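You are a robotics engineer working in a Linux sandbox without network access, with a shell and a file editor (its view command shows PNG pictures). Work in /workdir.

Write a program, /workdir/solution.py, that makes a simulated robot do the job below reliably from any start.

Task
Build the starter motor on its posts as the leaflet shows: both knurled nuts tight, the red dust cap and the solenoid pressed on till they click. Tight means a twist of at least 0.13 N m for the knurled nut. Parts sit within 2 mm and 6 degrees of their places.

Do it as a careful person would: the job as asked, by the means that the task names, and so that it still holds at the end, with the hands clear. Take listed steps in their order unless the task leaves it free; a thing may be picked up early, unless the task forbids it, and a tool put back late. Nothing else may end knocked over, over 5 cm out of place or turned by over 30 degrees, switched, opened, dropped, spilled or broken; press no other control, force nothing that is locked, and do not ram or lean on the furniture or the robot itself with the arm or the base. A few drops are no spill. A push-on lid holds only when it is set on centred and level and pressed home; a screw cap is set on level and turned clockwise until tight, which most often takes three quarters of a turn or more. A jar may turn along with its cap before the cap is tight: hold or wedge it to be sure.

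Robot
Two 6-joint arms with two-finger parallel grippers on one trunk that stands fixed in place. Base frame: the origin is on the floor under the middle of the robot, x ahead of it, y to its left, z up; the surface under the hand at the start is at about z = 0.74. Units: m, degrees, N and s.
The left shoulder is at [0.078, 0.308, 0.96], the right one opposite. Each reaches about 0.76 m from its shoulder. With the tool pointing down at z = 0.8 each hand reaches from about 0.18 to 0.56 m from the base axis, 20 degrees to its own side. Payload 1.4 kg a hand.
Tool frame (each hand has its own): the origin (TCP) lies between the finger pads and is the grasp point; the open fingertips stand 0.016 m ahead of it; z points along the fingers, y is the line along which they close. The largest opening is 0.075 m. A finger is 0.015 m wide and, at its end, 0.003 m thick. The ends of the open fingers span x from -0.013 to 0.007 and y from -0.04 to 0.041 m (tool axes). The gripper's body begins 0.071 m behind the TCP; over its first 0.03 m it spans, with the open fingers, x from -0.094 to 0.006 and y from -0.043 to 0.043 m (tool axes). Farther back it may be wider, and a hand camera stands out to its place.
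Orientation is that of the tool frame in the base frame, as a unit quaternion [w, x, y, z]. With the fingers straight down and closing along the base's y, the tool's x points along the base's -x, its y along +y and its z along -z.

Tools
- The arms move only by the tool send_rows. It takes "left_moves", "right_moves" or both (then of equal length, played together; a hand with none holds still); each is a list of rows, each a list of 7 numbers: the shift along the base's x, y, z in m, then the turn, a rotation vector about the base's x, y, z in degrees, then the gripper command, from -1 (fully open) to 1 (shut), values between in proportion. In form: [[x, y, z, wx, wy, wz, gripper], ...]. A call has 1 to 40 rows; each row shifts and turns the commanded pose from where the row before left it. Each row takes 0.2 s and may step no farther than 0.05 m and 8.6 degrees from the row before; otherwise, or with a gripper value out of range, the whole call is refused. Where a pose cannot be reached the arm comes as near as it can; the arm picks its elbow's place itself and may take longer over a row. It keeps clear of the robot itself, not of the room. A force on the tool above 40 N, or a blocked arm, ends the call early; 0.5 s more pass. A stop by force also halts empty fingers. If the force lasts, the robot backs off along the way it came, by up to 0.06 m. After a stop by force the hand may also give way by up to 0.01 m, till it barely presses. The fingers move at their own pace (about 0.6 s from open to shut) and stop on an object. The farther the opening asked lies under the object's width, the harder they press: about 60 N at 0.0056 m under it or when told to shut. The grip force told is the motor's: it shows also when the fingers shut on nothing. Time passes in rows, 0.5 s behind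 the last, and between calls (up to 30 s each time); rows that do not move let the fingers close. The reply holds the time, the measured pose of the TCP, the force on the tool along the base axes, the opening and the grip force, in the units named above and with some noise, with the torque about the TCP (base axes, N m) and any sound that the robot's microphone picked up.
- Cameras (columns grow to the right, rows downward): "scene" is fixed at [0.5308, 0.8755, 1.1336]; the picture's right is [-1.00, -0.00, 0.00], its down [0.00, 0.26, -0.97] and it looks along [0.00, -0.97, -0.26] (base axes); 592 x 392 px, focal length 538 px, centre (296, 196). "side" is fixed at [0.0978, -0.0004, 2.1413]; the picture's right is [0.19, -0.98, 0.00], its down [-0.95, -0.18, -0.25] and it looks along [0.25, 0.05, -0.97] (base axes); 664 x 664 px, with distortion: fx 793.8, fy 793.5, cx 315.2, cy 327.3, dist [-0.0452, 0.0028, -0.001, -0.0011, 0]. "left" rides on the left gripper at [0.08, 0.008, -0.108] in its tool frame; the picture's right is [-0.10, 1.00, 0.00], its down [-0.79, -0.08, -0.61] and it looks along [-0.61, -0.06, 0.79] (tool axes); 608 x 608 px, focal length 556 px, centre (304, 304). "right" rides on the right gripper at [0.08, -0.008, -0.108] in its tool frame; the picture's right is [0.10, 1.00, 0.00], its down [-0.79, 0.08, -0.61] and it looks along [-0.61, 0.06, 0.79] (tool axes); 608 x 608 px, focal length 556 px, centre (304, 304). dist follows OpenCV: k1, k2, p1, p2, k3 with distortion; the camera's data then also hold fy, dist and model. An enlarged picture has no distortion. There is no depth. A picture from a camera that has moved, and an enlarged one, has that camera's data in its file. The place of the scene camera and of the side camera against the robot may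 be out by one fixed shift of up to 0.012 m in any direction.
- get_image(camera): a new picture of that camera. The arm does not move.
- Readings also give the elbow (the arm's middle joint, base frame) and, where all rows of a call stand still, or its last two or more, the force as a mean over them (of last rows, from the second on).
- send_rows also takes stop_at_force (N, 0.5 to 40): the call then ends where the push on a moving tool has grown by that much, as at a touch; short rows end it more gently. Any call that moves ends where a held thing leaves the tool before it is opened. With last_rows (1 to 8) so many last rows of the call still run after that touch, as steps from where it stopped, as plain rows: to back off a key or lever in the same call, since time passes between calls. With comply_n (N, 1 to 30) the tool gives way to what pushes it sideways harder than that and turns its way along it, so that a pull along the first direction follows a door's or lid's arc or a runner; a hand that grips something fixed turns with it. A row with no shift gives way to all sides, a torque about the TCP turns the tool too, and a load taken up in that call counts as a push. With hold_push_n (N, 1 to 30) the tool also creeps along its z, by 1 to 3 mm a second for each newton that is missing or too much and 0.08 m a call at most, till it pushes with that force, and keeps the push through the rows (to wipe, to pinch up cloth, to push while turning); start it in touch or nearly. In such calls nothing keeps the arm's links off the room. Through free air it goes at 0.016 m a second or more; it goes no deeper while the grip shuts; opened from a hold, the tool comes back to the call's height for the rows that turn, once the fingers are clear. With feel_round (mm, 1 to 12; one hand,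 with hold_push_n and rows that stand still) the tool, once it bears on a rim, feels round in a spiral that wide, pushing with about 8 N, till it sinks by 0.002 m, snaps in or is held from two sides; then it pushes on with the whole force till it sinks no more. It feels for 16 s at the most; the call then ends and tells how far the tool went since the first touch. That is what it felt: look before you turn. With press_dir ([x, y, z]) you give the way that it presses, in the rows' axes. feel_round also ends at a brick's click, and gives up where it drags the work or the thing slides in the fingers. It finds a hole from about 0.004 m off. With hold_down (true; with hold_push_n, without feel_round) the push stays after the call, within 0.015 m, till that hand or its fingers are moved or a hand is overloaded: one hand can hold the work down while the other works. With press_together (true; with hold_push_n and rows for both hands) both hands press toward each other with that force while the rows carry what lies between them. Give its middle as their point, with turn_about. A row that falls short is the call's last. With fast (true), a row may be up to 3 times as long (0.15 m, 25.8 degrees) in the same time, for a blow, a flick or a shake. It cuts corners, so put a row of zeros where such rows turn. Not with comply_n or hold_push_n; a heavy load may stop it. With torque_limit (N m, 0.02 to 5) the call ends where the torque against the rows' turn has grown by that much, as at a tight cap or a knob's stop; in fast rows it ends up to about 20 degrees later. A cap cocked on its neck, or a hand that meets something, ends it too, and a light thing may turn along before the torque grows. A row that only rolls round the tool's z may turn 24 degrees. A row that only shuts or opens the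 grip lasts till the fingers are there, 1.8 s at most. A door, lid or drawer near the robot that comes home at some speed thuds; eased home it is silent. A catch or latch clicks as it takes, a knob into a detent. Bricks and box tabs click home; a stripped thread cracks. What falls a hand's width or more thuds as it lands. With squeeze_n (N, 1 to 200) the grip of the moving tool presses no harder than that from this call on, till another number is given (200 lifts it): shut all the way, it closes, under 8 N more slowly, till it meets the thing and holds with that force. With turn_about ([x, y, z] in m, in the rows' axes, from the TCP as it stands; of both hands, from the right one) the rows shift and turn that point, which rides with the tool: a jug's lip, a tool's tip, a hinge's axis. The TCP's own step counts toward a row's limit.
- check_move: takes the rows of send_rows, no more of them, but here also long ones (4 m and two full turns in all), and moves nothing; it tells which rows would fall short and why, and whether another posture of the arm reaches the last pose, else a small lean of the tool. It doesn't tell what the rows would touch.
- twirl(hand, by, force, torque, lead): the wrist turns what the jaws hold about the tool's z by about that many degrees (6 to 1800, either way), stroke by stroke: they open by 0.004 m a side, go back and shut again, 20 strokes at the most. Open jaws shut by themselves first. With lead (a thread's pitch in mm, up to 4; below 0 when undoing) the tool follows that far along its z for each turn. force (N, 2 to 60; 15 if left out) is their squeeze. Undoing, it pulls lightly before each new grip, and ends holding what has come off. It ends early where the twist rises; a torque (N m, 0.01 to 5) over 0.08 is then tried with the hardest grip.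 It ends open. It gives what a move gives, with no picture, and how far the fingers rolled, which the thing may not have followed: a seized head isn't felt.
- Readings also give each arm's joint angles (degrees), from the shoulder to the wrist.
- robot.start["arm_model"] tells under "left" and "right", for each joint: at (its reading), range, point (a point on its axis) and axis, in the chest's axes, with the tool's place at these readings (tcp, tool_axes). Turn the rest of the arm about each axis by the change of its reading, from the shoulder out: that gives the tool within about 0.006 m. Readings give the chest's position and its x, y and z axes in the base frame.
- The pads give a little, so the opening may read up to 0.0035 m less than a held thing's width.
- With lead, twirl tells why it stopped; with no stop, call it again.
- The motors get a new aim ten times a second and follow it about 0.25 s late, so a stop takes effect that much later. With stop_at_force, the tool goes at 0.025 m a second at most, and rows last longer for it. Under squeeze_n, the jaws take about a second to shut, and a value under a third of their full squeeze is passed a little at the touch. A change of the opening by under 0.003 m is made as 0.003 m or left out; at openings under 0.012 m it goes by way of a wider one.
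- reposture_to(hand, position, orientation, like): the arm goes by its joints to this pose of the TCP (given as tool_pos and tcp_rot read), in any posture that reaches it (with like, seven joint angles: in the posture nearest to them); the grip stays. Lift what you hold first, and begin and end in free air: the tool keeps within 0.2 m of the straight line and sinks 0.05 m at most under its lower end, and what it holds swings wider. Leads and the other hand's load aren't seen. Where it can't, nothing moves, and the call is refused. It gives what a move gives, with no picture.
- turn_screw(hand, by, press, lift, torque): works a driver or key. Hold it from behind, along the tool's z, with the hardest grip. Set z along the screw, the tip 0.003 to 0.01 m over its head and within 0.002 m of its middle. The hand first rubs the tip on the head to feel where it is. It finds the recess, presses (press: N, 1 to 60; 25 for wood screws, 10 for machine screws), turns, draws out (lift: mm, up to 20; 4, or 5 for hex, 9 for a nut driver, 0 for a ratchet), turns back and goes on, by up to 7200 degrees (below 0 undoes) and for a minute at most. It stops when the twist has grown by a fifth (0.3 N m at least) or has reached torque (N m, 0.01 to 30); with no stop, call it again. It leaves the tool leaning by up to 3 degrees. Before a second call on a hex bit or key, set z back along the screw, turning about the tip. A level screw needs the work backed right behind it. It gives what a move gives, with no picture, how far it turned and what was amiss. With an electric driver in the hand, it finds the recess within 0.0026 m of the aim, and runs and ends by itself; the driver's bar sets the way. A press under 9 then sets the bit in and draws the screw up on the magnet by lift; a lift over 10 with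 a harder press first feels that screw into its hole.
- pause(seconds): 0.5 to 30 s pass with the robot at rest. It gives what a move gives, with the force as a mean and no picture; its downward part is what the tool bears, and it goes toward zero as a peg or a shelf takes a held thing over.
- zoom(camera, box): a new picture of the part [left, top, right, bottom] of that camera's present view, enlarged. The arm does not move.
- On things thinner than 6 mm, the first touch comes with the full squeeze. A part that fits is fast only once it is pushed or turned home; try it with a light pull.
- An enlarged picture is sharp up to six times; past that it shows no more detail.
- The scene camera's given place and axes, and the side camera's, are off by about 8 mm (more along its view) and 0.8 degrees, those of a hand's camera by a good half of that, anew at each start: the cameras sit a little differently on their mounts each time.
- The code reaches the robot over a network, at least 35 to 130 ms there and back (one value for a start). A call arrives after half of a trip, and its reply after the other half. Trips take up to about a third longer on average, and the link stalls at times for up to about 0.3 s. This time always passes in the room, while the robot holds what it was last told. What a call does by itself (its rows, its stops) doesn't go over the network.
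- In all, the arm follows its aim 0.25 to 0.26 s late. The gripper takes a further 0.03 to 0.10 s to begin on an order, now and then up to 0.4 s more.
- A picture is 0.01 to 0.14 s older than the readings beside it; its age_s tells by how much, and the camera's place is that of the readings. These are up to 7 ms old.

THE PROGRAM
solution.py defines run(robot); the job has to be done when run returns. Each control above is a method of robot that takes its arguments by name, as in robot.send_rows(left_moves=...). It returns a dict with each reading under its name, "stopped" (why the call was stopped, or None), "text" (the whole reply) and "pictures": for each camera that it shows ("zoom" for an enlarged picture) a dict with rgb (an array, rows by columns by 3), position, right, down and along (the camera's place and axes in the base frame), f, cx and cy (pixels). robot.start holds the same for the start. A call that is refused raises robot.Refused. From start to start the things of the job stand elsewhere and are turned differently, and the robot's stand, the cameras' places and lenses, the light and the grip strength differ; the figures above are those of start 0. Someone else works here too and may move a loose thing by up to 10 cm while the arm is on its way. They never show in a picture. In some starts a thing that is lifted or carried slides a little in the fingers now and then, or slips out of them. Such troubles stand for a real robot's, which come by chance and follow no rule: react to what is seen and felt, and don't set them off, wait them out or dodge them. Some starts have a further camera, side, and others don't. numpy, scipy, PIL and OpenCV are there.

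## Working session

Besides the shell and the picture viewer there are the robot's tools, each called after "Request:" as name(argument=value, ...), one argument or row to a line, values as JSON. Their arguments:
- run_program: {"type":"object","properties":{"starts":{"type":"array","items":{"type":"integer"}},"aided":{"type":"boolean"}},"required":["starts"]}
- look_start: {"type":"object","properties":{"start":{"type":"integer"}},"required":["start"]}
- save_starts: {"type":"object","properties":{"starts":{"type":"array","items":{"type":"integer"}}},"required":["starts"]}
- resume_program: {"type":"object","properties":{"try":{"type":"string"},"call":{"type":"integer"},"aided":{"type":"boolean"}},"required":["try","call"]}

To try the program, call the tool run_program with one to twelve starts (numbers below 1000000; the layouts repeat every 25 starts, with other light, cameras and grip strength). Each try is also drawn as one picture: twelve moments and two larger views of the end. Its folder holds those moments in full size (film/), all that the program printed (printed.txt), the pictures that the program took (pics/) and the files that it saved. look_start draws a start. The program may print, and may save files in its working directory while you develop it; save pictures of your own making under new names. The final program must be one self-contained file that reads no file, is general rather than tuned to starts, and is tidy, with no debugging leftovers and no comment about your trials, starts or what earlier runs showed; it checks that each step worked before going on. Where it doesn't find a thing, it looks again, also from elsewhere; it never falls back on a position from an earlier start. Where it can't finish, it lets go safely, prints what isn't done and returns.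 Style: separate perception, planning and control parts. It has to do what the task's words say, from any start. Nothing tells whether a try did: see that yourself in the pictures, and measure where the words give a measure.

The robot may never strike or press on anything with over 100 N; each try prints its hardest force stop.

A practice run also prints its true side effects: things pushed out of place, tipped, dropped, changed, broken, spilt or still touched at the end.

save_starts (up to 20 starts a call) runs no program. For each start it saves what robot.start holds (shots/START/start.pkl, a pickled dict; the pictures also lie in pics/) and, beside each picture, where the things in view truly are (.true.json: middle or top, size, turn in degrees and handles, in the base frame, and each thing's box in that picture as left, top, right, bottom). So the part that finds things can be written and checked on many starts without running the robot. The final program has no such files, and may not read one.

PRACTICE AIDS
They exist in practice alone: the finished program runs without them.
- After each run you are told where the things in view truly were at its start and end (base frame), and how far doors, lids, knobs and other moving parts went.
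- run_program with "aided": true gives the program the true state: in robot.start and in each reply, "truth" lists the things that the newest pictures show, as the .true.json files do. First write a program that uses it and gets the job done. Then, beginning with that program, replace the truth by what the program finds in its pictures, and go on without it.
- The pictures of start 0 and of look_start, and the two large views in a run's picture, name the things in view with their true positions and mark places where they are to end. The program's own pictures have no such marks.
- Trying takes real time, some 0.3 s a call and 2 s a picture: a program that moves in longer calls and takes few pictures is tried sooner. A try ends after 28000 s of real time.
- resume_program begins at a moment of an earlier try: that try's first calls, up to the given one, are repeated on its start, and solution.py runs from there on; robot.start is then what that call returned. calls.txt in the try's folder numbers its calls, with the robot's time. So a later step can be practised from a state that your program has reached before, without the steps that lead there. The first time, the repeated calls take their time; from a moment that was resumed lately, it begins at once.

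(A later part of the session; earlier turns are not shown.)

```bash
cd /workdir && cat src/mm_scout.py src/l_survey.py
```

```text
from m_mover import *

CEILING = Shape([box(-300, 450, -500, 500, 100, 130, "black")])
# A part that has been dropped may roll this much farther along the table than where parts are laid out.
ROLLING = 0.09


class Scout:
    """Looks over the table from above: to calibrate the arms, and to find parts."""

    def __init__(self, job):
        self.rig, self.sight, self.mover, self.world = job.rig, job.sight, job.mover, job.world
        self.calibration, self.views, self.hand = job.calibration, [], HANDS[1]
        self.chance = np.random.default_rng(0)

    def look_at(self, point, radius=0.0, steep=0.85):
        """Adds a view of a point, enlarged to a radius if one is given, from a side from which none has seen it yet."""
        earlier = [unit(point - view.eye) for view in self.views if view.shows(view.project(point), 60)]

        def preference(lines):
            length = np.linalg.norm(lines, axis=1)
            lines = lines / length[:, None]
            repeats = sum(np.exp(-np.square(lines - line).sum(1) / 0.2) for line in earlier)
            return 3 * np.abs(lines[:, 2] + steep) + 8 * np.abs(length - 0.38) + repeats * (1.5 if radius else 0.4)

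        hands = sorted(HANDS, key=lambda hand: -SIDE[hand] * point[1] - 0.05 * (hand == self.hand))
        return any(self.go_and_look(hand, point, (0.34, 0.38, 0.42, 0.47), preference, radius) for hand in hands)

    def go_and_look(self, hand, point, distances, preference, radius=0.0):
        """Takes a picture of a point, keeping the hands above whatever may stand on the table unseen."""
        occluders = self.world.motor() + [(HOLDERS, self.world.bench)]
        occluders += [thing.body for thing in self.world.loose if np.linalg.norm(thing.middle - point) > thing.kind.shape.girth]
        points = point + np.vstack([np.zeros(3), *(heading(a) * radius / 3 for a in QUARTERS)])
        self.world.unseen = [(CEILING, self.world.bench)]
        try:
            self.mover.park(other(hand))
            if not self.mover.look_from(hand, points, distances, preference, occluders):
                return False
        except Lost:
            raise
        except Stuck:
            return False
        finally:
            self.world.unseen = []
        self.hand = hand
        self.views.append(self.sight.picture(hand, point if radius else None, radius))
        return True

    def tour(self, area, count):
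        """Adds views of an area, each of the stretch that has been seen the least. Yields them as they are taken."""
        xs, ys = np.meshgrid(*(np.arange(a, b, 0.02) for a, b in area.T), indexing="ij")
        cells = np.dstack([xs, ys, 0 * xs + self.world.board_top])
        tried = np.zeros(xs.shape)
        for _ in range(count):
            seen = sum(coverage(view, cells, self.world.motor()) for view in self.views) + tried
            wants = cv2.GaussianBlur(0.35 ** seen, (0, 0), 3.5, borderType=cv2.BORDER_CONSTANT)
            wants *= (1 + 0.5 * (ys * SIDE[self.hand] > 0)) * self.chance.uniform(0.9, 1.1, xs.shape)
            point = cells.reshape(-1, 3)[wants.argmax()]
            tried += 0.5 * (np.linalg.norm(cells - point, axis=2) < 0.1)
            if self.look_at(point):
                yield self.views[-1]

    def calibrate(self, scene):
        """Learns where the hands truly are against the bench. Where their views don't agree, it begins anew from the best."""
        guess = housing_near(scene, board_from_afar(scene))
        for _ in range(3):
            if self.calibrate_from(guess.T):
                return
            fits = [fit_housing(view, rough.T, 20) for view in self.views if (rough := housing_near(view, guess.T[:3, 3])).count > 100]
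            guess = max([guess, *fits], key=lambda fit: fit.score * min(fit.count / 250, 1))
        raise Stuck("the housing can't be made out")

    def calibrate_from(self, bench):
        """Calibrates with views of the housing and the board, given a guess of the bench's pose. Tells whether it could."""
        sight, calibration = self.sight, self.calibration
        calibration.begin(bench)
        self.world.bench, self.views = calibration.bench(), []
        for hand in HANDS:
            sight.learn_fingers(hand, sight.lenses[hand])
        for hand in HANDS:
            views, found = [], 0
            for azimuth, elevation in ((-10, 55), (-60, 70), (-35, 40), (10, 70), (-70, 50), (-30, 60)):
                wanted = 0.3 * (heading(azimuth * SIDE[hand]) * math.cos(math.radians(elevation)) - EZ * math.sin(math.radians(elevation)))
                if found < 3 and self.go_and_look(hand, apply(self.world.bench, [0, -0.015, 0.07]), (0.3, 0.34),
                                                  lambda lines: np.linalg.norm(lines - wanted, axis=1) * 15):
                    views.append(self.views[-1])
                    sight.learn_fingers(hand, views[-1])
                    found += sight.learn_housing(views[-1])
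                    self.world.bench = calibration.bench()
            if found < 2:
                return False
            sight.balances[hand] = balance_of(views, self.world.bench)
            for view in views:
                view.balance = sight.balances[hand]
                sight.learn_board(view)
        return True

    def survey(self, kinds):
        """Looks over the whole table, calibrating on as it goes, and finds the leaflet and some kinds of parts."""
        world, sight = self.world, self.sight
        for view in self.tour(world.board + np.array([(-0.25, -0.44), (0.3, 0.44)]), 13):
            sight.learn_housing(view)
            sight.learn_board(view)
            world.bench = self.calibration.bench()
        for view in self.views:
            sight.place(view)
        world.leaflet, world.table = find_leaflet(self.views, world), find_table(self.views, world)
        self.find(kinds, world.table)

    def find(self, kinds, area, least=0.0):
        """Finds some kinds of parts in an area, with more views where they are missing or in doubt. Returns those not
        found with more than a least credit."""
        world, known = self.world, list(self.world.loose)
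        for sure, breadth, last in ((0.62, 1, False), (0.48, 2, False), (least, 2, True)):
            kinds, hunches = find_things(world, kinds, self.views, area, breadth)
            doubtful = [thing for thing in world.loose if thing not in known and sure and not is_certain(thing, sure, self.views, world)]
            note("found", missing=[kind.name for kind in kinds], doubtful=[(thing.kind.name, round(thing.score, 2)) for thing in doubtful])
            if kinds and not last:
                list(self.tour(area, 3))
            for thing in () if last else 2 * (doubtful + hunches):
                self.look_at(thing.middle, thing.kind.shape.radius + 30 * MM, 0.7)
            for thing in doubtful:
                world.loose.remove(thing)
                kinds.append(thing.kind)
            known = list(world.loose)
        self.views = []
        return kinds

    def check_board(self):
        """Looks at the motor, which shows it if the board has slid with the parts that stand on it."""
        point = apply(self.world.bench, HOUSING.middle)
        if self.look_at(point):
            self.sight.motor_views([self.hand], point)

    def search(self, kind, near):
        """Looks for a lost part, and for others that have been moved: first near a point if one is given, then all over the table."""
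        self.mover.park_both()
        self.check_board()
        missing, table = [kind], self.world.table + [[0, -ROLLING], [0, ROLLING]]
        areas = [] if near is None else [(np.clip(near[:2] + [[-0.14], [0.14]], *table), 3)]
        for area, count in areas + [(table, 12)]:
            list(self.tour(area - [[0.04, 0], [0, 0]], count))
            for thing in displaced_things(self.world, self.views, area):
                self.world.loose.remove(thing)
                missing.append(thing.kind)
            missing = self.find(missing, area, 0 if area is table else ONE_VIEW_CREDIT)
            if not missing:
                return
        self.world.doubted = []
        raise Stuck(f"the {missing[0].name} can't be found")
from k_sight import *

CELL = 2.5 * MM
LEAST_CREDIT, ONE_VIEW_CREDIT, CLEAR_CREDIT = 0.3, 0.45, 0.52
# Parts are looked for in this order. Those of one tier may look alike, and compete for what is seen.
TIERS = ([FRAME], [ARMATURE, CAP], [SOLENOID, RING, BRUSH_PLATE], [BRACKET, COVER, PINION], [CARRIER, PLUNGER, FORK],
         [NUT, PLANET, SPRING])
KEY_PAINTS = {kind: kind.shape.paints[:1] for kind in KINDS} | {ARMATURE: ["copper"], PINION: ["brass", "dark"], SOLENOID: ["brass", "black"]}
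# Parts that look much the same when they are turned end for end about a point at some height of their axis.
TURNING_HEIGHTS = {kind: kind.height / 2 for kind in (NUT, CAP, RING)} | {PINION: 24.25 * MM}


def board_from_afar(view):
    """The middle of the board as a fixed camera shows it."""
    xs, ys = np.meshgrid(np.arange(0.1, 0.8, 0.004), np.arange(-0.45, 0.5, 0.004), indexing="ij")
    points = np.dstack([xs, ys, 0 * xs + TABLE_HEIGHT + BOARD_THICKNESS])
    pixels = view.project(points).astype(np.float32)
    top = cv2.remap(view.rgb, pixels[..., 0], pixels[..., 1], cv2.INTER_LINEAR).astype(float) + 10
    blueness = top[..., 2] / top[..., 0] * (top[..., 1] > 55)
    blue = (blueness > min(1.25, 0.88 * np.percentile(blueness, 90))).astype(np.float32)
    cover = cv2.GaussianBlur(cv2.blur(blue, (137, 75), borderType=cv2.BORDER_CONSTANT), (0, 0), 3)
    return points.reshape(-1, 3)[cover.argmax()]


def housing_near(view, near):
    """Fits the housing, however it is turned, in a view that shows it near a point."""
    starts = []
    for yaw in range(0, 360, 10):
        T = pose(turn(EZ, yaw), near)
        merit, shift = slide_search(HOUSING, T, view, 70, grain=1.5, most=200)
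        starts.append((merit, slid(T, view, shift, apply(T, HOUSING.middle))))
    starts.sort(key=lambda start: -start[0])
    return max((fit_pose(HOUSING, T, [view], stiffness(40, (1, 1, 8)), slack=5) for _, T in starts[:4]),
               key=lambda fit: fit.score)


def coverage(view, points, bodies):
    """How well a view shows what is at some points, from 0 to 1."""
    shown = cv2.erode(open_map(view, bodies), np.ones((25, 25), np.uint8), borderValue=0)
    return look_up(shown, view, points) * np.minimum(0.45 / np.linalg.norm(points - view.eye, axis=-1), 1) ** 2


def find_table(views, world):
    """The corners of the stretch of the table on which parts can lie: from its near edge to the leaflet's foot."""
    xs, ys = np.meshgrid(np.arange(0.05, 0.85, CELL), np.arange(-0.55, 0.55, 4 * CELL), indexing="ij")
    points = np.dstack([xs, ys, 0 * xs + world.board_top - BOARD_THICKNESS])
    shown = [look_up(open_map(view, []), view, points) for view in views]
    ground = sum(free * look_up(paint_map(view, paint), view, points) for view, free in zip(views, shown) for paint in ("board", "wood"))
    edge = xs[((ground - 0.3 * sum(shown)) / (sum(shown) + 0.1)).sum(1).cumsum().argmin(), 0]
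    return np.array([(min(edge, world.board[0] - BOARD_HALF[0]) - 0.005, world.board[1] - 0.49), world.board + (0.3, 0.49)])


def table_map(view, world):
    """Which pixels of the shrunk picture look onto the table rather than past its near edge."""
    edge = np.array([world.table[0, 0], 0, world.board_top - BOARD_THICKNESS])
    a, b, c = cross(edge - view.eye, EY) @ view.camera[:3, :3]
    columns, rows = np.meshgrid(*(np.arange(size // SHRINK) * SHRINK - centre for size, centre in zip(view.size, view.centre)))
    return a * columns + b * rows + c * view.f > 0


def find_leaflet(views, world):
    """The pose of the leaflet, which leans on its stand behind the board."""
    foot = pose(world.bench[:3, :3], [*world.board, world.board_top - BOARD_THICKNESS])
    shifts = np.array(list(itertools.product(np.arange(0.195, 0.32, 0.007), np.arange(-0.1, 0.1, 0.007), [0])))
    a, b, _, d = LEAFLET.solids[0].top
    across, up = (grid.ravel() for grid in np.meshgrid(np.linspace(-0.14, 1.14, 20), np.linspace(-0.15, 0.9, 12)))
    points = apply(foot, a + np.outer(across, b - a) + np.outer(up, d - a) + shifts[:, None])
    signs = np.where((across > 0) & (across < 1) & (up > 0), 1, -1)
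    votes = sum(look_up(open_map(view, world.motor()), view, points)
                * (look_up(cv2.dilate(paint_map(view, "white"), np.ones((5, 5), np.uint8)), view, points) - 0.5) @ signs for view in views)

    def fitted(T, rounds=3):
        fit = fit_pose(LEAFLET, T, views, stiffness((10, 10, 1), (0.2, 1.5, 3)), world.motor(), 8, np.zeros(3))
        return fitted(fit.T, rounds - 1) if rounds > 1 else fit

    starts = [foot @ pose(turn(EZ, yaw), shifts[votes.argmax()] + EY * aside * MM) for yaw in (-4, 4) for aside in (-14, 0, 14)]
    return max(map(fitted, starts), key=lambda fit: fit.score).T


class Evidence:
    """How far some views agree that each cell of a space above the table holds the key paint of a kind."""

    def __init__(self, kind, views, masks, area, table):
        self.corner = np.r_[area[0], table - 3 * CELL]
        self.size = np.r_[(area[1] - area[0]) / CELL, (2 * kind.shape.radius + BOARD_THICKNESS) / CELL + 6].astype(int)
        sums = np.zeros((*self.size[::-1], 2), np.float32)
        for view, mask in zip(views, masks):
            image = np.max([paint_map(view, paint) for paint in KEY_PAINTS[kind]], 0)
            image = cv2.blur(np.dstack([np.minimum(image, mask), mask]), (2, 2), anchor=(0, 0))
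            lens = np.array([[view.f, 0, view.centre[0] - SHRINK], [0, view.f, view.centre[1] - SHRINK], [0, 0, SHRINK]])
            projection = lens @ inv(view.camera)[:3] @ pose(np.eye(3) * CELL, self.corner)
            for k, layer in enumerate(sums):
                layer += cv2.warpPerspective(image, np.c_[projection[:, :2], projection[:, 2:] @ [k, 1]], tuple(self.size[:2].tolist()),
                                             flags=cv2.WARP_INVERSE_MAP | cv2.INTER_NEAREST)
        self.cells = np.ascontiguousarray((sums[..., 0] / (sums[..., 1] + 100)).T)

    def at(self, middles, offsets):
        """For each of some middles the mean evidence at some offsets from it."""
        cells = ((middles[:, None] - self.corner + offsets) / CELL + 0.5).astype(np.int32)
        return self.cells.take(np.ravel_multi_index(cells.T, self.size, mode="clip")).mean(0)

    def spots(self, world, reach):
        """Places on the table within some reach of which there is something, but for those behind the leaflet's foot."""
        found = cv2.dilate((self.cells[:, :, 3:].max(2) > 0.45).astype(np.uint8), np.ones((2 * int(reach / CELL) + 1,) * 2, np.uint8))
        spots = np.argwhere(found) * CELL + self.corner[:2]
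        x, y, _ = apply(inv(world.leaflet), np.c_[spots, spots[:, 0]]).T
        return spots[(x < 0) | (np.abs(y) > 0.215)]


def attitudes(kind):
    """The ways in which a part can rest on level ground, but for turns that hardly show."""
    turns = range(0, kind.period, 15) if kind in (FORK, BRACKET, BRUSH_PLATE) else [0]
    ways = [turn(EZ, a) @ turn(EY, tilt) for tilt in ([0] if kind.flips else [0, 195 if kind is FORK else 180]) for a in turns]
    if kind.lying_tilt or kind.sides:
        turns = range(0, 180 if kind.flips else 360, 10 if kind.height > 50 * MM else 20)
        ways += [turn(EZ, a) @ turn(EY, kind.lying_tilt or 90) @ turn(EZ, 180 - side) for a in turns for side in kind.sides or [180]]
    return ways


def rest_heights(world, shape, R, spots):
    """The height of a shape's middle when it is let down, turned by R, on the table, and on the board at some spots."""
    axes = world.bench[:3, :3]
    points = (shape.skin - shape.middle) @ R.T @ axes
    points = points[np.argsort(points[:, 2])]
    points = points[points[:, 2] < points[0, 2] + BOARD_THICKNESS + 3 * MM]
    points = points[np.sort(np.unique(np.floor(points[:, :2] / (4 * MM)) @ [1, 999], return_index=True)[1])]
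    local = (spots - world.board) @ axes[:2, :2]
    over = np.ones((len(spots), len(points)), bool)
    for k in (0, 1):
        places, rows = np.unique(np.round(local[:, k] / MM), return_inverse=True)
        over &= (np.abs(places[:, None] * MM + points[:, k]) < BOARD_HALF[k] - MM)[rows]
    return world.board_top - BOARD_THICKNESS - points[0, 2], over.any(1) * (world.board_top - points[over.argmax(1), 2])


def resting_places(world, kind, spots):
    """Attitudes of a part, each with the places of its middle at which it could rest so: level, or off the board's edge."""
    local = (spots - world.board) @ world.bench[:2, :2]
    for R in attitudes(kind):
        table, board = rest_heights(world, kind.shape, R, spots)
        yield R, np.c_[spots, np.maximum(table, board)][world.on_board(spots, 5 * MM) | (board < table + 4 * MM)]
        for axis, side in itertools.product((0, 1), (-1, 1)):
            outward, beyond = world.bench[:3, axis] * side, local[:, axis] * side - BOARD_HALF[axis]
            within = kind.shape.radius if kind is CARRIER else 4 * MM
            near = spots[(beyond > -within) & (beyond < kind.shape.radius) & (np.abs(local[:, 1 - axis]) < BOARD_HALF[1 - axis] + 10 * MM)]
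            if len(near) and (R[2, 2] > 0.9 and kind.stands or R[2, 2] < -0.9 and not kind.period or abs(R[:, 2] @ outward) > 0.3):
                for leaning in (turn(cross(EZ, outward), tilt) @ R for tilt in (13, 20, 28, 38)):
                    table, board = rest_heights(world, kind.shape, leaning, near)
                    yield leaning, np.c_[near, np.maximum(table, board)][np.abs(board - table + MM) < 3 * MM]


@functools.lru_cache(256)
def telling_points(kind, up):
    """Points, from its middle, at which a part shows its key paint when a direction of it is up, and points round those."""
    shape = Shape([solid for solid in kind.shape.solids if getattr(solid, "paint", None) in KEY_PAINTS[kind]])
    inside, outside = shape.bulk(), shape.bulk(3.0, 6.0)
    if KEY_PAINTS[kind][0] in ("steel", "copper", "brown"):
        inside = shape.bulk(-2.0, 0.0, 600)
        inside = inside[np.isinf(kind.shape.cast(shape.middle + up, inside + np.array(up) * 3 * MM)[0])]
        outside = outside[np.argsort(np.linalg.norm(outside[:, None] - inside, axis=2).min(1))[:100]]
    return [np.random.default_rng(0).permutation(points)[:40] - kind.shape.middle for points in (inside, outside)]


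def likely_places(world, kind, evidence, count, breadth):
    """Yields the places where a part would fill the evidence best, each with the ways in which it could lie there.

    A way is an attitude, places for the part's middle, and how well it would fill the evidence at each."""
    shape, ways = kind.shape, []
    for R, middles in resting_places(world, kind, evidence.spots(world, shape.radius / 3)):
        inside, outside = (points @ R.T for points in telling_points(kind, tuple(R[2].round())))
        for some, least in ((3, 0.12), (9, 0.25)):
            middles = middles[evidence.at(middles, inside[:some]) > least]
        if len(middles):
            ways.append((R, middles, evidence.at(middles, inside) - 0.85 * evidence.at(middles, outside)))
    for _ in range(count if ways else 0):
        _, middles, merits = max(ways, key=lambda way: way[2].max())
        middle, best, here = middles[merits.argmax()], merits.max(), []
        if best < 0.06:
            return
        for R, middles, merits in ways:
            distances = np.linalg.norm(middles - middle, axis=1)
            near = (distances < 0.4 * breadth * shape.radius + 4 * MM) & (merits > 0.4 * best - 0.05)
            if near.any():
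                here.append((R, middles[near], merits[near]))
            merits[distances < 0.8 * shape.radius] = -1
        yield sorted(here, key=lambda way: -way[2].max() - 0.1 * (way[0][2, 2] > 0.999))[:30 * breadth ** 2]


def way_poses(shape, R, middles):
    poses = np.tile(pose(R), (len(middles), 1, 1))
    poses[:, :3, 3] = middles - R @ shape.middle
    return poses


def likeliest_ways(shape, ways, views, occluders, count=5):
    """Those poses among some ways of lying whose edges some views bear out best, and how well they do."""
    starts = []
    for R, middles, merits in ways:
        poses = way_poses(shape, R, middles)
        edges = [seen_edges(shape, poses[merits.argmax()], view, occluders, 80) for view in views]
        borne = sum(pose_merits(shape, poses, view, some, 1.6) for view, some in zip(views, edges))
        merits = borne / (sum(len(some[0]) for some in edges) + 20) + 0.25 * merits
        starts.append((merits.max(), poses[merits.argmax()]))
    starts.sort(key=lambda start: -start[0])
    return starts[0][0], [T for _, T in starts[:count] + [start for start in starts[count:] if start[1][2, 2] > 0.999][:2]]


def best_views(shape, T, views, masks, count=3):
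    """Those views that show the most of a shape, from different sides."""
    points, middle = apply(T, shape.bulk(count=50)), apply(T, shape.middle)
    shares = np.array([look_up(mask, view, points).mean() for view, mask in zip(views, masks)])
    merits = shares ** 2 / np.sqrt([view.pixel_size(middle) for view in views])
    lines = np.array([unit(view.eye - middle) for view in views])
    chosen = []
    while len(chosen) < count and shares[merits.argmax()] > 0.3 and merits.max() > 0:
        chosen.append(merits.argmax())
        merits *= np.clip(0.5 + np.linalg.norm(lines - lines[chosen[-1]], axis=1), 0, 1)
        merits[chosen[-1]] = 0
    return [views[k] for k in chosen]


def other_ways(kind, T):
    """Poses that differ from one only in ways that hardly show: turned about the axis, or end for end."""
    turns = spins(wrap(np.arange(0, kind.period, 12), kind.period)) if kind.period and kind is not FORK else np.eye(4)[None]
    if kind in TURNING_HEIGHTS:
        turns = np.concatenate([turns, pose(turn(EX, 180), EZ * 2 * TURNING_HEIGHTS[kind]) @ turns])
    return T @ turns


def refined(kind, T, views, occluders, prior):
    """The best fit of a part among the ways in which it may lie where it was found. The way given wins a close call."""
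    if kind is FRAME:
        return fit_part(kind, T, views, prior, occluders, 1.5)
    given, *others = other_ways(kind, T)
    if len(others) > 3:
        others.sort(key=lambda T: -support(kind, fit_pose(kind.shape, T, views, prior, occluders, 0.3, most=250), views, occluders))
    fits = [fit_pose(kind.shape, T, views, prior, occluders, 1.5) for T in [given, *others[:3]]]
    return max(fits, key=lambda fit: support(kind, fit, views, occluders) * (1.03 if fit is fits[0] else 1))


def painted(kind, fit, views, occluders):
    shares = [paint_share(kind, T, [view], occluders) for view, T in zip(views, fit.seen_at)]
    return np.average(shares, weights=fit.counts + 1e-6)


def support(kind, fit, views, occluders):
    """How much speaks for one fit of a part against others. Parts seldom lie upside down."""
    return (fit.score - 0.25) * math.sqrt(fit.count) * painted(kind, fit, views, occluders) * (1 - 0.06 * (fit.T[2, 2] < -0.7))


def credit_for(kind, fit, views, occluders):
    """How well both the edges and the colours of some views bear out a part at a fitted pose."""
    return fit.score * min(painted(kind, fit, views, occluders) / 0.7, 1) * min(fit.count / 60, 1)


def grounded(world, kind, T):
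    """A fitted pose made level and set on the ground, where it is nearly so."""
    middle, axis = apply(T, kind.shape.middle), T[:3, 2]
    tilt = min((0, kind.lying_tilt, 180), key=lambda tilt: abs(tilt - angle_between(axis, EZ)))
    if abs(tilt - angle_between(axis, EZ)) < 3 + 0.04 / kind.shape.radius:
        T = turned_about(T, aligning(axis, turn(EZ, yaw_of(axis)) @ turn(EY, tilt)[:, 2]), middle)
    drop = middle[2] - np.maximum(*rest_heights(world, kind.shape, T[:3, :3], middle[None, :2]))[0]
    return shifted(T, -EZ * drop * (abs(drop) < 4 * MM))


def pierces_leaflet(world, shape, T):
    foot, _, _, head = LEAFLET.solids[0].top
    x, y, z = (apply(inv(world.leaflet) @ T, shape.skin) - foot * [1, 0, 1]).T
    return ((x - z * head[0] / head[2] > 5 * MM) & (np.abs(y) < abs(foot[1]) - 5 * MM)).any()


def shows_paints(kind, poses, views, occluders):
    return any(least_paint_share(kind, T, views, occluders) > 0.15 for T in poses)


def candidates(world, kind, count, views, masks, area, breadth):
    """The likeliest things of a kind that some views show in an area, each with its credit as its score.

    A breadth of 2 tries many more places and ways of lying than one of 1."""
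    evidence = Evidence(kind, views, masks, area, world.board_top - BOARD_THICKNESS)
    shape, occluders, prior, places, things = kind.shape, world.bodies(), stiffness((4, 4, 1), (6, 6, 15)), [], []
    for ways in likely_places(world, kind, evidence, 4 * (count + 5 * breadth), breadth):
        poses = [way_poses(shape, R, middles)[merits.argmax()] for R, middles, merits in ways[:4]]
        near = best_views(shape, poses[0], views, masks)
        if near and (breadth > 1 or shows_paints(kind, poses, near, occluders)):
            merit, starts = likeliest_ways(shape, ways, near, occluders)
            if shows_paints(kind, poses + starts, near, occluders):
                places.append((merit, starts, near))
        if len(places) == count + 5 * breadth:
            break
    for _, starts, near in sorted(places, key=lambda place: -place[0])[:count + 2 * breadth]:
        if sum(thing.score > 0.62 for thing in things) < count + (kind in TIERS[-1]):
            fit = max((fit_pose(shape, T, near, prior, occluders, 2.5, most=200) for T in starts),
                      key=lambda fit: support(kind, fit, near, occluders))
            if credit_for(kind, fit, near, occluders) > 0.7 * LEAST_CREDIT and not pierces_leaflet(world, shape, fit.T):
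                fit = refined(kind, fit.T, near, occluders, prior)
                credit = credit_for(kind, fit, near, occluders)
                things.append(Thing(kind, grounded(world, kind, fit.T), credit if len(near) > 1 else min(credit, ONE_VIEW_CREDIT)))
            note("candidate", kind=kind.name, credit=round(credit_for(kind, fit, near, occluders), 2), at=apply(fit.T, kind.shape.middle) / MM, fit=fit)
    return things


def is_certain(thing, sure, views, world):
    """Whether a part that has been found needs no closer look."""
    if thing.kind is FRAME:
        occluders = world.bodies(without=thing)
        if not label_turn(fit_pose(FRAME.shape, thing.T, views, stiffness(1, 1), occluders, 1.0), views, occluders)[2]:
            return False
    return thing.score > sure + 0.15 * (thing.T[2, 2] < -0.5 and not thing.kind.flips)


def displaced_things(world, views, area):
    """The loose parts of an area that some views show not to be in their places any more."""
    masks, things = [open_map(view, world.motor()) for view in views], []
    for thing in world.loose:
        kind, occluders = thing.kind, world.bodies(without=thing)
        near = best_views(kind.shape, thing.T, views, masks)
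        if near and (area[0] < thing.middle[:2]).all() and (thing.middle[:2] < area[1]).all():
            fit = fit_pose(kind.shape, thing.T, near, stiffness((3, 3, 1), 3), occluders, 2.5, most=200)
            note("still there?", kind=kind.name, credit=round(credit_for(kind, fit, near, occluders), 2), fit=fit)
            if fit.count > 80 and credit_for(kind, fit, near, occluders) < 0.25:
                things.append(thing)
    return things


def overlap(a, b):
    """The larger share of either of two bodies that lies within the other's hull."""
    return max((p[0].hull_distance(apply(inv(p[1]) @ q[1], q[0].bulk(count=50))) < 0).mean() for p, q in ((a, b), (b, a)))


def find_things(world, wanted, views, area, breadth):
    """Adds to the world those of some kinds of things that the views show in an area.

    Returns the kinds not found, and for each of them the likeliest thing that was turned down, if there is one."""
    wanted, hunches = list(wanted), {}
    for tier in TIERS:
        known = [body for body in world.bodies() if body[0] is not LEAFLET]
        masks = [open_map(view, known) * table_map(view, world) for view in views] if set(tier) & set(wanted) else None
        found = [thing for kind in tier if kind in wanted
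                 for thing in candidates(world, kind, wanted.count(kind), views, masks, area, breadth)]
        for thing in sorted(found, key=lambda thing: -thing.score):
            if thing.kind in wanted and all(overlap(thing.body, rival.body) < 0.25 for rival in world.loose):
                if thing.score > (CLEAR_CREDIT if world.is_doubted(thing) else LEAST_CREDIT):
                    wanted.remove(thing.kind)
                    world.loose.append(thing)
                else:
                    hunches.setdefault(thing.kind, thing)
    return wanted, [thing for kind, thing in hunches.items() if kind in wanted]
```

```bash
cd /workdir && ls -ld --time-style=full-iso runs/061_start130 runs/061_start135/printed.txt && cat tools/piclist.py && python3 tools/piclist.py 061_start130 255 330 2>&1 | head -90
```

```text
drwxr-xr-x 4 agent agent 4096 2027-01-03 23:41:33.619217310 +0000 runs/061_start130
-rw-r--r-- 1 agent agent  162 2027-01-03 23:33:04.255239070 +0000 runs/061_start135/printed.txt
import sys,glob,json,numpy as np
run,a,b=sys.argv[1],int(sys.argv[2]),int(sys.argv[3]); T={int(l.split()[0]):l.split()[1] for l in open(f'/workdir/runs/{run}/calls.txt')}
out=[]
for f in sorted(glob.glob(f'/workdir/runs/{run}/pics/*.json'),key=lambda f:int(f.split('/')[-1].split('_')[0])):
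    n=int(f.split('/')[-1].split('_')[0])
    if a<=n<=b and (len(sys.argv)<5 or 'zoom' in f):
        j=json.load(open(f)); p=np.array(j['position']); d=np.array(j['along'])+np.array(j['right'])*(304-j['cx'])/j['f']+np.array(j['down'])*(304-j['cy'])/j['f']
        g=p+d*(0.75-p[2])/min(d[2],-0.2); out.append('%s@%s f%d(%d,%d)'%(f.split('/')[-1][:-5].replace('_zoom','z'),T.get(n),j['f'],*g[:2]*1000))
print(' '.join(out))
258z@494.8 f2200(257,-102) 271_right@517.5 f556(470,-39) 276_right@523.1 f556(462,-25) 277z@524.9 f1325(479,-154) 279_right@527.2 f556(462,-23) 280z@534.6 f1326(479,-154) 282_right@537.8 f556(459,-22) 283z@538.9 f1327(476,-140) 287_right@550.7 f556(462,-21) 288z@553.4 f1326(476,-139) 293_right@558.8 f556(460,-22) 294z@560.0 f1326(476,-140) 298_right@564.1 f556(456,-21) 299z@565.1 f1325(476,-140) 302z@569.0 f910(449,-10) 303z@570.1 f1325(476,-140) 307z@583.1 f1782(563,90) 328z@598.5 f2063(334,205)
```

```bash
cd /workdir && sed -n 1,230p src/n_handling.py
```

```text
from mm_scout import *


class Skill:
    """Something that one hand does in the course of a transfer."""

    def __init__(self, job, hand):
        self.rig, self.sight, self.mover, self.world = job.rig, job.sight, job.mover, job.world
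        self.hand, self.arm = hand, job.rig.arms[hand]

    @property
    def tool(self):
        return self.rig.tool(self.hand)

    def let_go(self, opening):
        """Opens the fingers. Where something keeps them from it, they hold on to what they have."""
        load = self.arm.load
        self.rig.let_go(self.hand, opening)
        if load and self.arm.width < load.width + MM:
            self.rig.shut(self.hand, load.kind.squeeze)
            self.arm.hold(load)
            raise BadGrip(f"the fingers have no room to open from the {load.kind.name}")

    def withdraw(self, way):
        self.arm.exit = [self.tool[:3, 3] + way]
        self.rig.go_straight(self.hand, raised(self.tool, way), 0.012)
        self.arm.exit = []


class Picking(Skill):
    """Takes up a loose part."""

    def __init__(self, job, transfer):
        super().__init__(job, transfer.hand)
        self.site, self.take, self.thing = transfer.source, transfer.take, transfer.source.thing
        self.grip, self.planned = self.site.grips.tools[self.take.index], self.site.tools(self.take.index)

    @property
    def goal(self):
        return self.thing.T @ self.grip

    def locate(self):
        """Measures the part from where the hand's camera is. Tells whether it was seen."""
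        thing, kind = self.thing, self.thing.kind
        view = self.sight.picture(self.hand, thing.middle, kind.shape.radius + 15 * MM)
        occluders = self.world.bodies(without=thing)
        fit = self.sight.measure_thing(thing, view, 10)
        turned = refined(kind, fit.T, [view], occluders, stiffness((2, 2, 0.7), (2, 2, 10)))
        if gap(turned.T, fit.T)[1] > 10 and support(kind, turned, [view], occluders) > 1.08 * support(kind, fit, [view], occluders):
            fit = turned
        note("locate", [view], [(kind.shape, fit.seen_at)], fit=fit, moved=motion_between(thing.T, fit.T, thing.middle), paint=round(painted(kind, fit, [view], occluders), 2))
        seen = fit.score > 0.62 or (fit.score > 0.35 and credit_for(kind, fit, [view], occluders) > 0.27)
        if seen:
            thing.T, self.arm.fix = spun_toward(kind, fit.T, thing.T), fit.T @ inv(fit.seen_at[0])
            if kind.stands and angle_between(thing.T[:3, 2], EZ) < 3 and not self.world.on_motor(thing.middle):
                thing.T = upright(thing.T, EZ * self.site.grips.contact[self.take.index])
        return seen

    def gone(self):
        self.world.doubt(self.thing)
        return Lost(self.thing.kind, self.thing.middle, "is not where it was")

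    def inspect(self):
        thing, skin = self.thing, self.thing.kind.shape.skin

        def preference(lines):
            length = np.linalg.norm(lines, axis=1)
            return 4 * length + np.abs(lines[:, 2] / length + 0.75)

        if not self.mover.look_from(self.hand, apply(thing.T, skin[::len(skin) // 20 + 1]), (0.18, 0.23, 0.3), preference,
                                    self.world.bodies(without=thing)):
            raise Stuck(f"the {thing.kind.name} can't be seen")
        if not self.locate():
            raise self.gone()

    def approach(self):
        """Brings the open hand to the start of its way in, measuring the part from as near as it can."""
        hand, take = self.hand, self.take
        nearer = [raised(self.goal, unit(take.way) * d) for d in np.arange(min(np.linalg.norm(take.way), 0.05), 0.012, -0.005)]
        shares = [self.sight.would_show(hand, tool, take.opening, self.thing) for tool in nearer]
        self.mover.make_room(hand, [self.goal, raised(self.goal, take.way)])
        doubted = self.world.is_doubted(self.thing)
        if max(shares) < 0.5 or doubted:
            self.inspect()
        self.mover.go_to(hand, raised(self.goal, take.way), take.opening)
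        self.arm.exit = [self.tool[:3, 3]]
        if max(shares) >= 0.5:
            lookout = next(tool for tool, share in zip(nearer, shares) if share > max(shares) - 0.1)
            if gap(lookout, self.tool)[0] > 8 * MM:
                self.rig.go_straight(hand, lookout, 0.02, rest=1, free=True)
            if not self.locate() and not doubted:
                raise self.gone()
        distance, angle = gap(self.goal, self.planned)
        if distance > 9 * MM or angle > 12:
            raise Stuck(f"the {self.thing.kind.name} lies otherwise than was planned for")

    def feel_ground(self):
        """Sets the open fingertips lightly on the ground round the part, to learn how high the hand truly is."""
        rig, hand, arm = self.rig, self.hand, self.arm
        spot = self.thing.middle - EZ * self.thing.kind.height / 2

        def over_ground(tool):
            return apply(tool, gripper_points(np.array([arm.width]))[0])[:, 2].min() - spot[2]

        sink = jacobian(hand, rig.joints(hand), spot)[2, 1]
        rig.go_straight(hand, raised(self.goal, -EZ * (over_ground(self.goal) + 3 * MM)), 0.006, rest=1)
        for _ in range(4):
            before = over_ground(self.tool)
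            rig.step_joints(hand, SHOULDER_JOINT * 3 * MM / -sink, rest=1)
            error = over_ground(self.tool)
            note("touch", before=before / MM, error=error / MM, strain=arm.strain)
            if before - error < 0.7 * MM and arm.strain[1] > 0.25:
                break
        line = spot - apply(self.tool, self.rig.calibration.mount(hand)[:3, 3])
        arm.fix = shifted(arm.fix, line / -line[2] * np.clip(error + 0.2 * MM, -3.5 * MM, 3.5 * MM))
        rig.go_straight(hand, self.goal, 0.006, rest=2, free=True)

    def lift(self):
        """Takes the gripped part into free air. If that takes more force than its weight, the hand leaves it."""
        rig, hand, arm, take, gripped = self.rig, self.hand, self.arm, self.take, self.tool
        lifted = raised(gripped, EZ * self.site.headroom)
        arm.exit = [lifted[:3, 3], lifted[:3, 3] + take.carry]
        for goal, stride in ((lifted, 0.008), (raised(lifted, take.carry), 0.015)):
            rig.go_straight(hand, goal, stride)
            note("lifted", lag=np.linalg.norm(jacobian(hand, arm.q, arm_chain(hand, arm.q)[0][:3, 3])[:3] @ arm.strain) / MM, strain=arm.strain)
            if arm.is_held_back(25 * MM):
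                rig.go_straight(hand, gripped, 0.008, rest=1)
                self.let_go(take.opening)
                self.withdraw(take.way)
                raise Lost(self.thing.kind, self.thing.middle, "does not come free")
        arm.exit = []

    def run(self):
        rig, hand, arm, thing, take = self.rig, self.hand, self.arm, self.thing, self.take
        grip = self.site.grips.listed[self.site.grips.group[take.index]]
        self.approach()
        rig.go_straight(hand, raised(self.goal, unit(take.way) * 4 * MM), 0.015, rest=2, free=True)
        if grip.shallow:
            self.feel_ground()
        tolerances = (1.0, 1.0, 0.4, 3, 3, 4) if grip.shallow else (1.3, 1.3, 1.0, 2, 2, 3)
        rig.settle(hand, self.goal, EZ * 13 * MM, tolerances, 7)
        note("at grip", miss=motion_between(self.tool, self.goal, self.goal[:3, 3]))
        rig.shut(hand, thing.kind.squeeze)
        note("shut", width=arm.width, miss=motion_between(self.tool, self.goal, self.goal[:3, 3]))
        may_turn = grip.slack > 0 and thing.kind.grams < LIGHT_GRAMS
        width = np.clip(arm.width + 1.2 * MM, min(grip.width - grip.slack, 6 * MM if may_turn else np.inf), grip.width)
        if abs(arm.width - width + 1.2 * MM) > 3.5 * MM or arm.width < 0.4 * width:
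            self.let_go(take.opening)
            self.withdraw(take.way)
            raise Stuck(f"the grip has missed the {thing.kind.name}")
        held = inv(self.tool) @ thing.T
        arm.hold(Load(thing.kind, shifted(held, EY * (inv(self.grip) - held)[1, 3]), grip._replace(width=width, slack=0.0)))
        self.world.loose.remove(thing)
        self.lift()


class Placing(Skill):
    """Puts down what a hand holds."""

    def __init__(self, job, transfer):
        super().__init__(job, transfer.hand)
        self.site, self.give, self.load = transfer.target, transfer.give, self.arm.load
        self.planned = self.site.tools(self.give.index)
        if self.load.kind.flips and (self.planned @ self.load.T)[:3, 2] @ self.site.T[:3, 2] < 0:
            self.load.T = self.load.T @ end_for_end(self.load.kind)

    def tool_for(self, T):
        """The tool pose that has the part at a pose, turned about its axis as near as it can be to the plan."""
        return spun_toward(self.load.kind, T, self.planned @ self.load.T) @ inv(self.load.T)


class SettingDown(Placing):
    """Sets a part down on the board, to be gripped anew."""

    def touch_down(self, goal):
        rig, hand = self.rig, self.hand
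        rig.go_straight(hand, raised(goal, -EZ * 2 * MM), 0.004, rest=1)
        sink = jacobian(hand, rig.joints(hand), apply(goal, self.load.middle))[2, 1]
        for _ in range(5):
            before = self.tool[2, 3]
            rig.step_joints(hand, SHOULDER_JOINT * 3 * MM / -sink, rest=1)
            note("set", over=(self.tool[2, 3] - goal[2, 3]) / MM, strain=self.arm.strain)
            if before - self.tool[2, 3] < MM and self.arm.strain[1] > 0.25:
                break

    def run(self):
        rig, hand, give, kind = self.rig, self.hand, self.give, self.load.kind
        goal = self.tool_for(self.site.T)
        above = raised(goal, EZ * self.site.headroom)
        self.mover.make_room(hand, [goal, raised(above, give.carry)])
        self.mover.go_to(hand, raised(above, give.carry))
        self.arm.exit = [above[:3, 3], self.tool[:3, 3]]
        rig.go_straight(hand, above, 0.012, rest=2, free=True)
        rig.settle(hand, above, self.load.middle, (4, 4, 3, 1.5, 1.5, 5), 2)
        if apply(self.site.T, kind.shape.skin)[:, 2].min() < self.world.board_top + 10 * MM:
            self.touch_down(goal)
        else:
            rig.go_straight(hand, goal, 0.004, rest=1)
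        rest = come_to_rest(self.world, kind, self.tool @ self.load.T)
        self.let_go(give.opening)
        self.world.loose.append(Thing(kind, rest))
        self.withdraw(give.way)
```

```bash
cd /workdir && tail -1 runs/061_start130/calls.txt; python3 tools/piclist.py 061_start130 950 2000 2>&1 | cut -c1-7000
```

```text
1345 2282.8 s send_rows
952_left@1522.5 f556(1152,411) 953z@1523.6 f1825(585,263) 967_left@1547.6 f556(553,-156) 968z@1549.5 f1821(670,309) 994_left@1577.1 f556(494,186) 995z@1578.1 f1821(671,312) 1016_left@1605.7 f556(492,183) 1017z@1606.8 f1822(663,305) 1029_left@1619.4 f556(491,182) 1030z@1619.5 f1823(655,296) 1048_left@1640.5 f556(489,185) 1049z@1643.5 f1823(652,293) 1065_left@1669.7 f556(488,184) 1066z@1669.9 f1824(649,291) 1071_left@1675.4 f556(1354,339) 1072z@1676.6 f1814(631,189) 1088_left@1711.9 f556(1174,427) 1089z@1714.0 f1814(630,187) 1103_left@1735.2 f556(1157,415) 1104z@1735.4 f1815(629,188) 1109z@1743.4 f1266(368,-331) 1122_right@1763.1 f556(471,-129) 1123z@1767.4 f1322(574,-50) 1125_right@1769.1 f556(469,-122) 1126z@1771.6 f1322(574,-50) 1133_right@1780.4 f556(469,-129) 1134z@1783.5 f1301(760,-53) 1139z@1794.9 f1605(609,-24) 1145_right@1805.1 f556(359,127) 1146z@1805.2 f1597(420,25) 1148_right@1822.4 f556(571,1) 1150_right@1826.8 f556(454,44) 1152_right@1830.9 f556(438,62) 1154_right@1838.6 f556(474,104) 1156_right@1842.1 f556(612,-37) 1158_right@1846.4 f556(437,43) 1160z@1855.9 f2225(593,-25) 1162z@1856.1 f2225(593,-25) 1164_right@1859.0 f556(504,-101) 1166_right@1860.9 f556(615,-44) 1168_right@1864.3 f556(641,84) 1170z@1868.8 f2225(609,2) 1172z@1870.6 f2225(600,-13) 1174_right@1874.0 f556(417,-56) 1176_right@1878.8 f556(534,-336) 1179_right@1902.5 f556(428,40) 1181_right@1907.6 f556(364,-413) 1183_right@1909.7 f556(534,60) 1186_left@1912.3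 f556(487,392) 1188_left@1914.7 f556(313,152) 1190_left@1917.0 f556(328,442) 1192_left@1919.1 f556(644,101) 1194_left@1921.9 f556(430,-139) 1196_left@1925.1 f556(631,335) 1199_right@1931.7 f556(690,-355) 1201z@1934.5 f2225(234,-171) 1203z@1940.8 f2225(218,-183) 1205z@1945.7 f2225(225,-95) 1207z@1953.7 f2225(226,-115) 1210z@1962.0 f847(459,-118) 1213z@1970.1 f861(385,52) 1216z@1978.7 f1065(547,-171) 1219z@1980.8 f860(352,181) 1223_right@1985.7 f556(364,133) 1224z@1985.8 f1608(420,25) 1226_right@1989.9 f556(490,143) 1228_right@1992.6 f556(526,112) 1230_right@2020.1 f556(365,79) 1232_right@2020.3 f556(524,109) 1234_right@2022.6 f556(519,102) 1236_right@2025.1 f556(385,80) 1238z@2027.7 f2225(423,-47) 1240z@2032.0 f2225(425,-49) 1243_right@2037.7 f556(360,136) 1244z@2037.8 f1610(420,24) 1246_right@2042.6 f556(379,75) 1248_right@2044.2 f556(313,33) 1250_right@2072.1 f556(403,71) 1252_right@2072.3 f556(379,80) 1254_right@2074.3 f556(392,39) 1256_right@2075.9 f556(534,3) 1258z@2078.6 f2225(433,-18) 1260z@2085.1 f2225(440,-27) 1262z@2090.5 f2225(426,-87) 1264z@2118.1 f2225(425,-75) 1267z@2120.3 f844(490,-129) 1271z@2125.5 f847(489,73) 1274z@2129.9 f849(519,-152) 1277z@2138.8 f866(455,87) 1280_right@2142.0 f556(367,138) 1281z@2165.8 f1609(420,24) 1283_right@2170.9 f556(376,55) 1285_right@2173.3 f556(325,26) 1287_right@2174.9 f556(481,-51) 1289z@2177.5 f2225(400,-25) 1291z@2179.8 f2225(406,-28) 1294_right@2184.8 f556(365,133) 1295z@2188.5 f1618(420,24) 1297_right@2193.5 f556(419,89) 1299_right@2196.0 f556(359,80) 1301_right@2203.0 f556(382,68) 1303_right@2206.1 f556(551,31) 1305_right@2208.5 f556(379,80) 1307_right@2212.7 f556(358,76) 1309z@2217.2 f2225(421,-37) 1311z@2221.9 f2225(421,-37) 1315_right@2227.6 f556(363,134) 1316z@2227.7 f1609(420,24) 1318_right@2230.7 f556(360,74) 1320_right@2234.4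 f556(362,78) 1322_right@2237.4 f556(274,24) 1324z@2242.4 f2225(457,-16) 1326z@2245.9 f2225(456,42) 1329_right@2249.8 f556(364,132) 1330z@2253.7 f1612(420,25) 1332_right@2256.5 f556(350,93) 1334_right@2259.4 f556(519,110) 1336_right@2263.8 f556(532,67) 1338z@2267.5 f2225(450,-5) 1340z@2271.8 f2225(451,-3) 1342z@2275.0 f2225(444,29) 1344z@2277.5 f2225(441,4) 1347_right@None f556(362,134) 1348z@None f1609(420,24) 1350_right@None f556(424,66) 1352_right@None f556(420,59) 1355_right@None f556(442,106) 1357_right@None f556(377,71) 1359_right@None f556(678,74) 1361_right@None f556(496,-76) 1363z@None f2225(458,41) 1365z@None f2225(446,24) 1367_right@None f556(663,72) 1369_right@None f556(476,-97) 1371_right@None f556(524,-87) 1373z@None f2225(438,-11) 1375z@None f2225(430,-16) 1377_right@None f556(406,0) 1379_right@None f556(494,-337) 1381_right@None f556(392,62) 1383_right@None f556(343,-413) 1385_right@None f556(552,59) 1387_right@None f556(687,-357) 1390_left@None f556(469,376) 1392_left@None f556(641,106) 1394_left@None f556(340,427) 1396_left@None f556(403,-43) 1398_left@None f556(257,110) 1400_left@None f556(654,327) 1402z@None f2225(236,87) 1404z@None f2225(235,95) 1407z@None f2225(228,-122) 1409z@None f2225(222,-120)
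```

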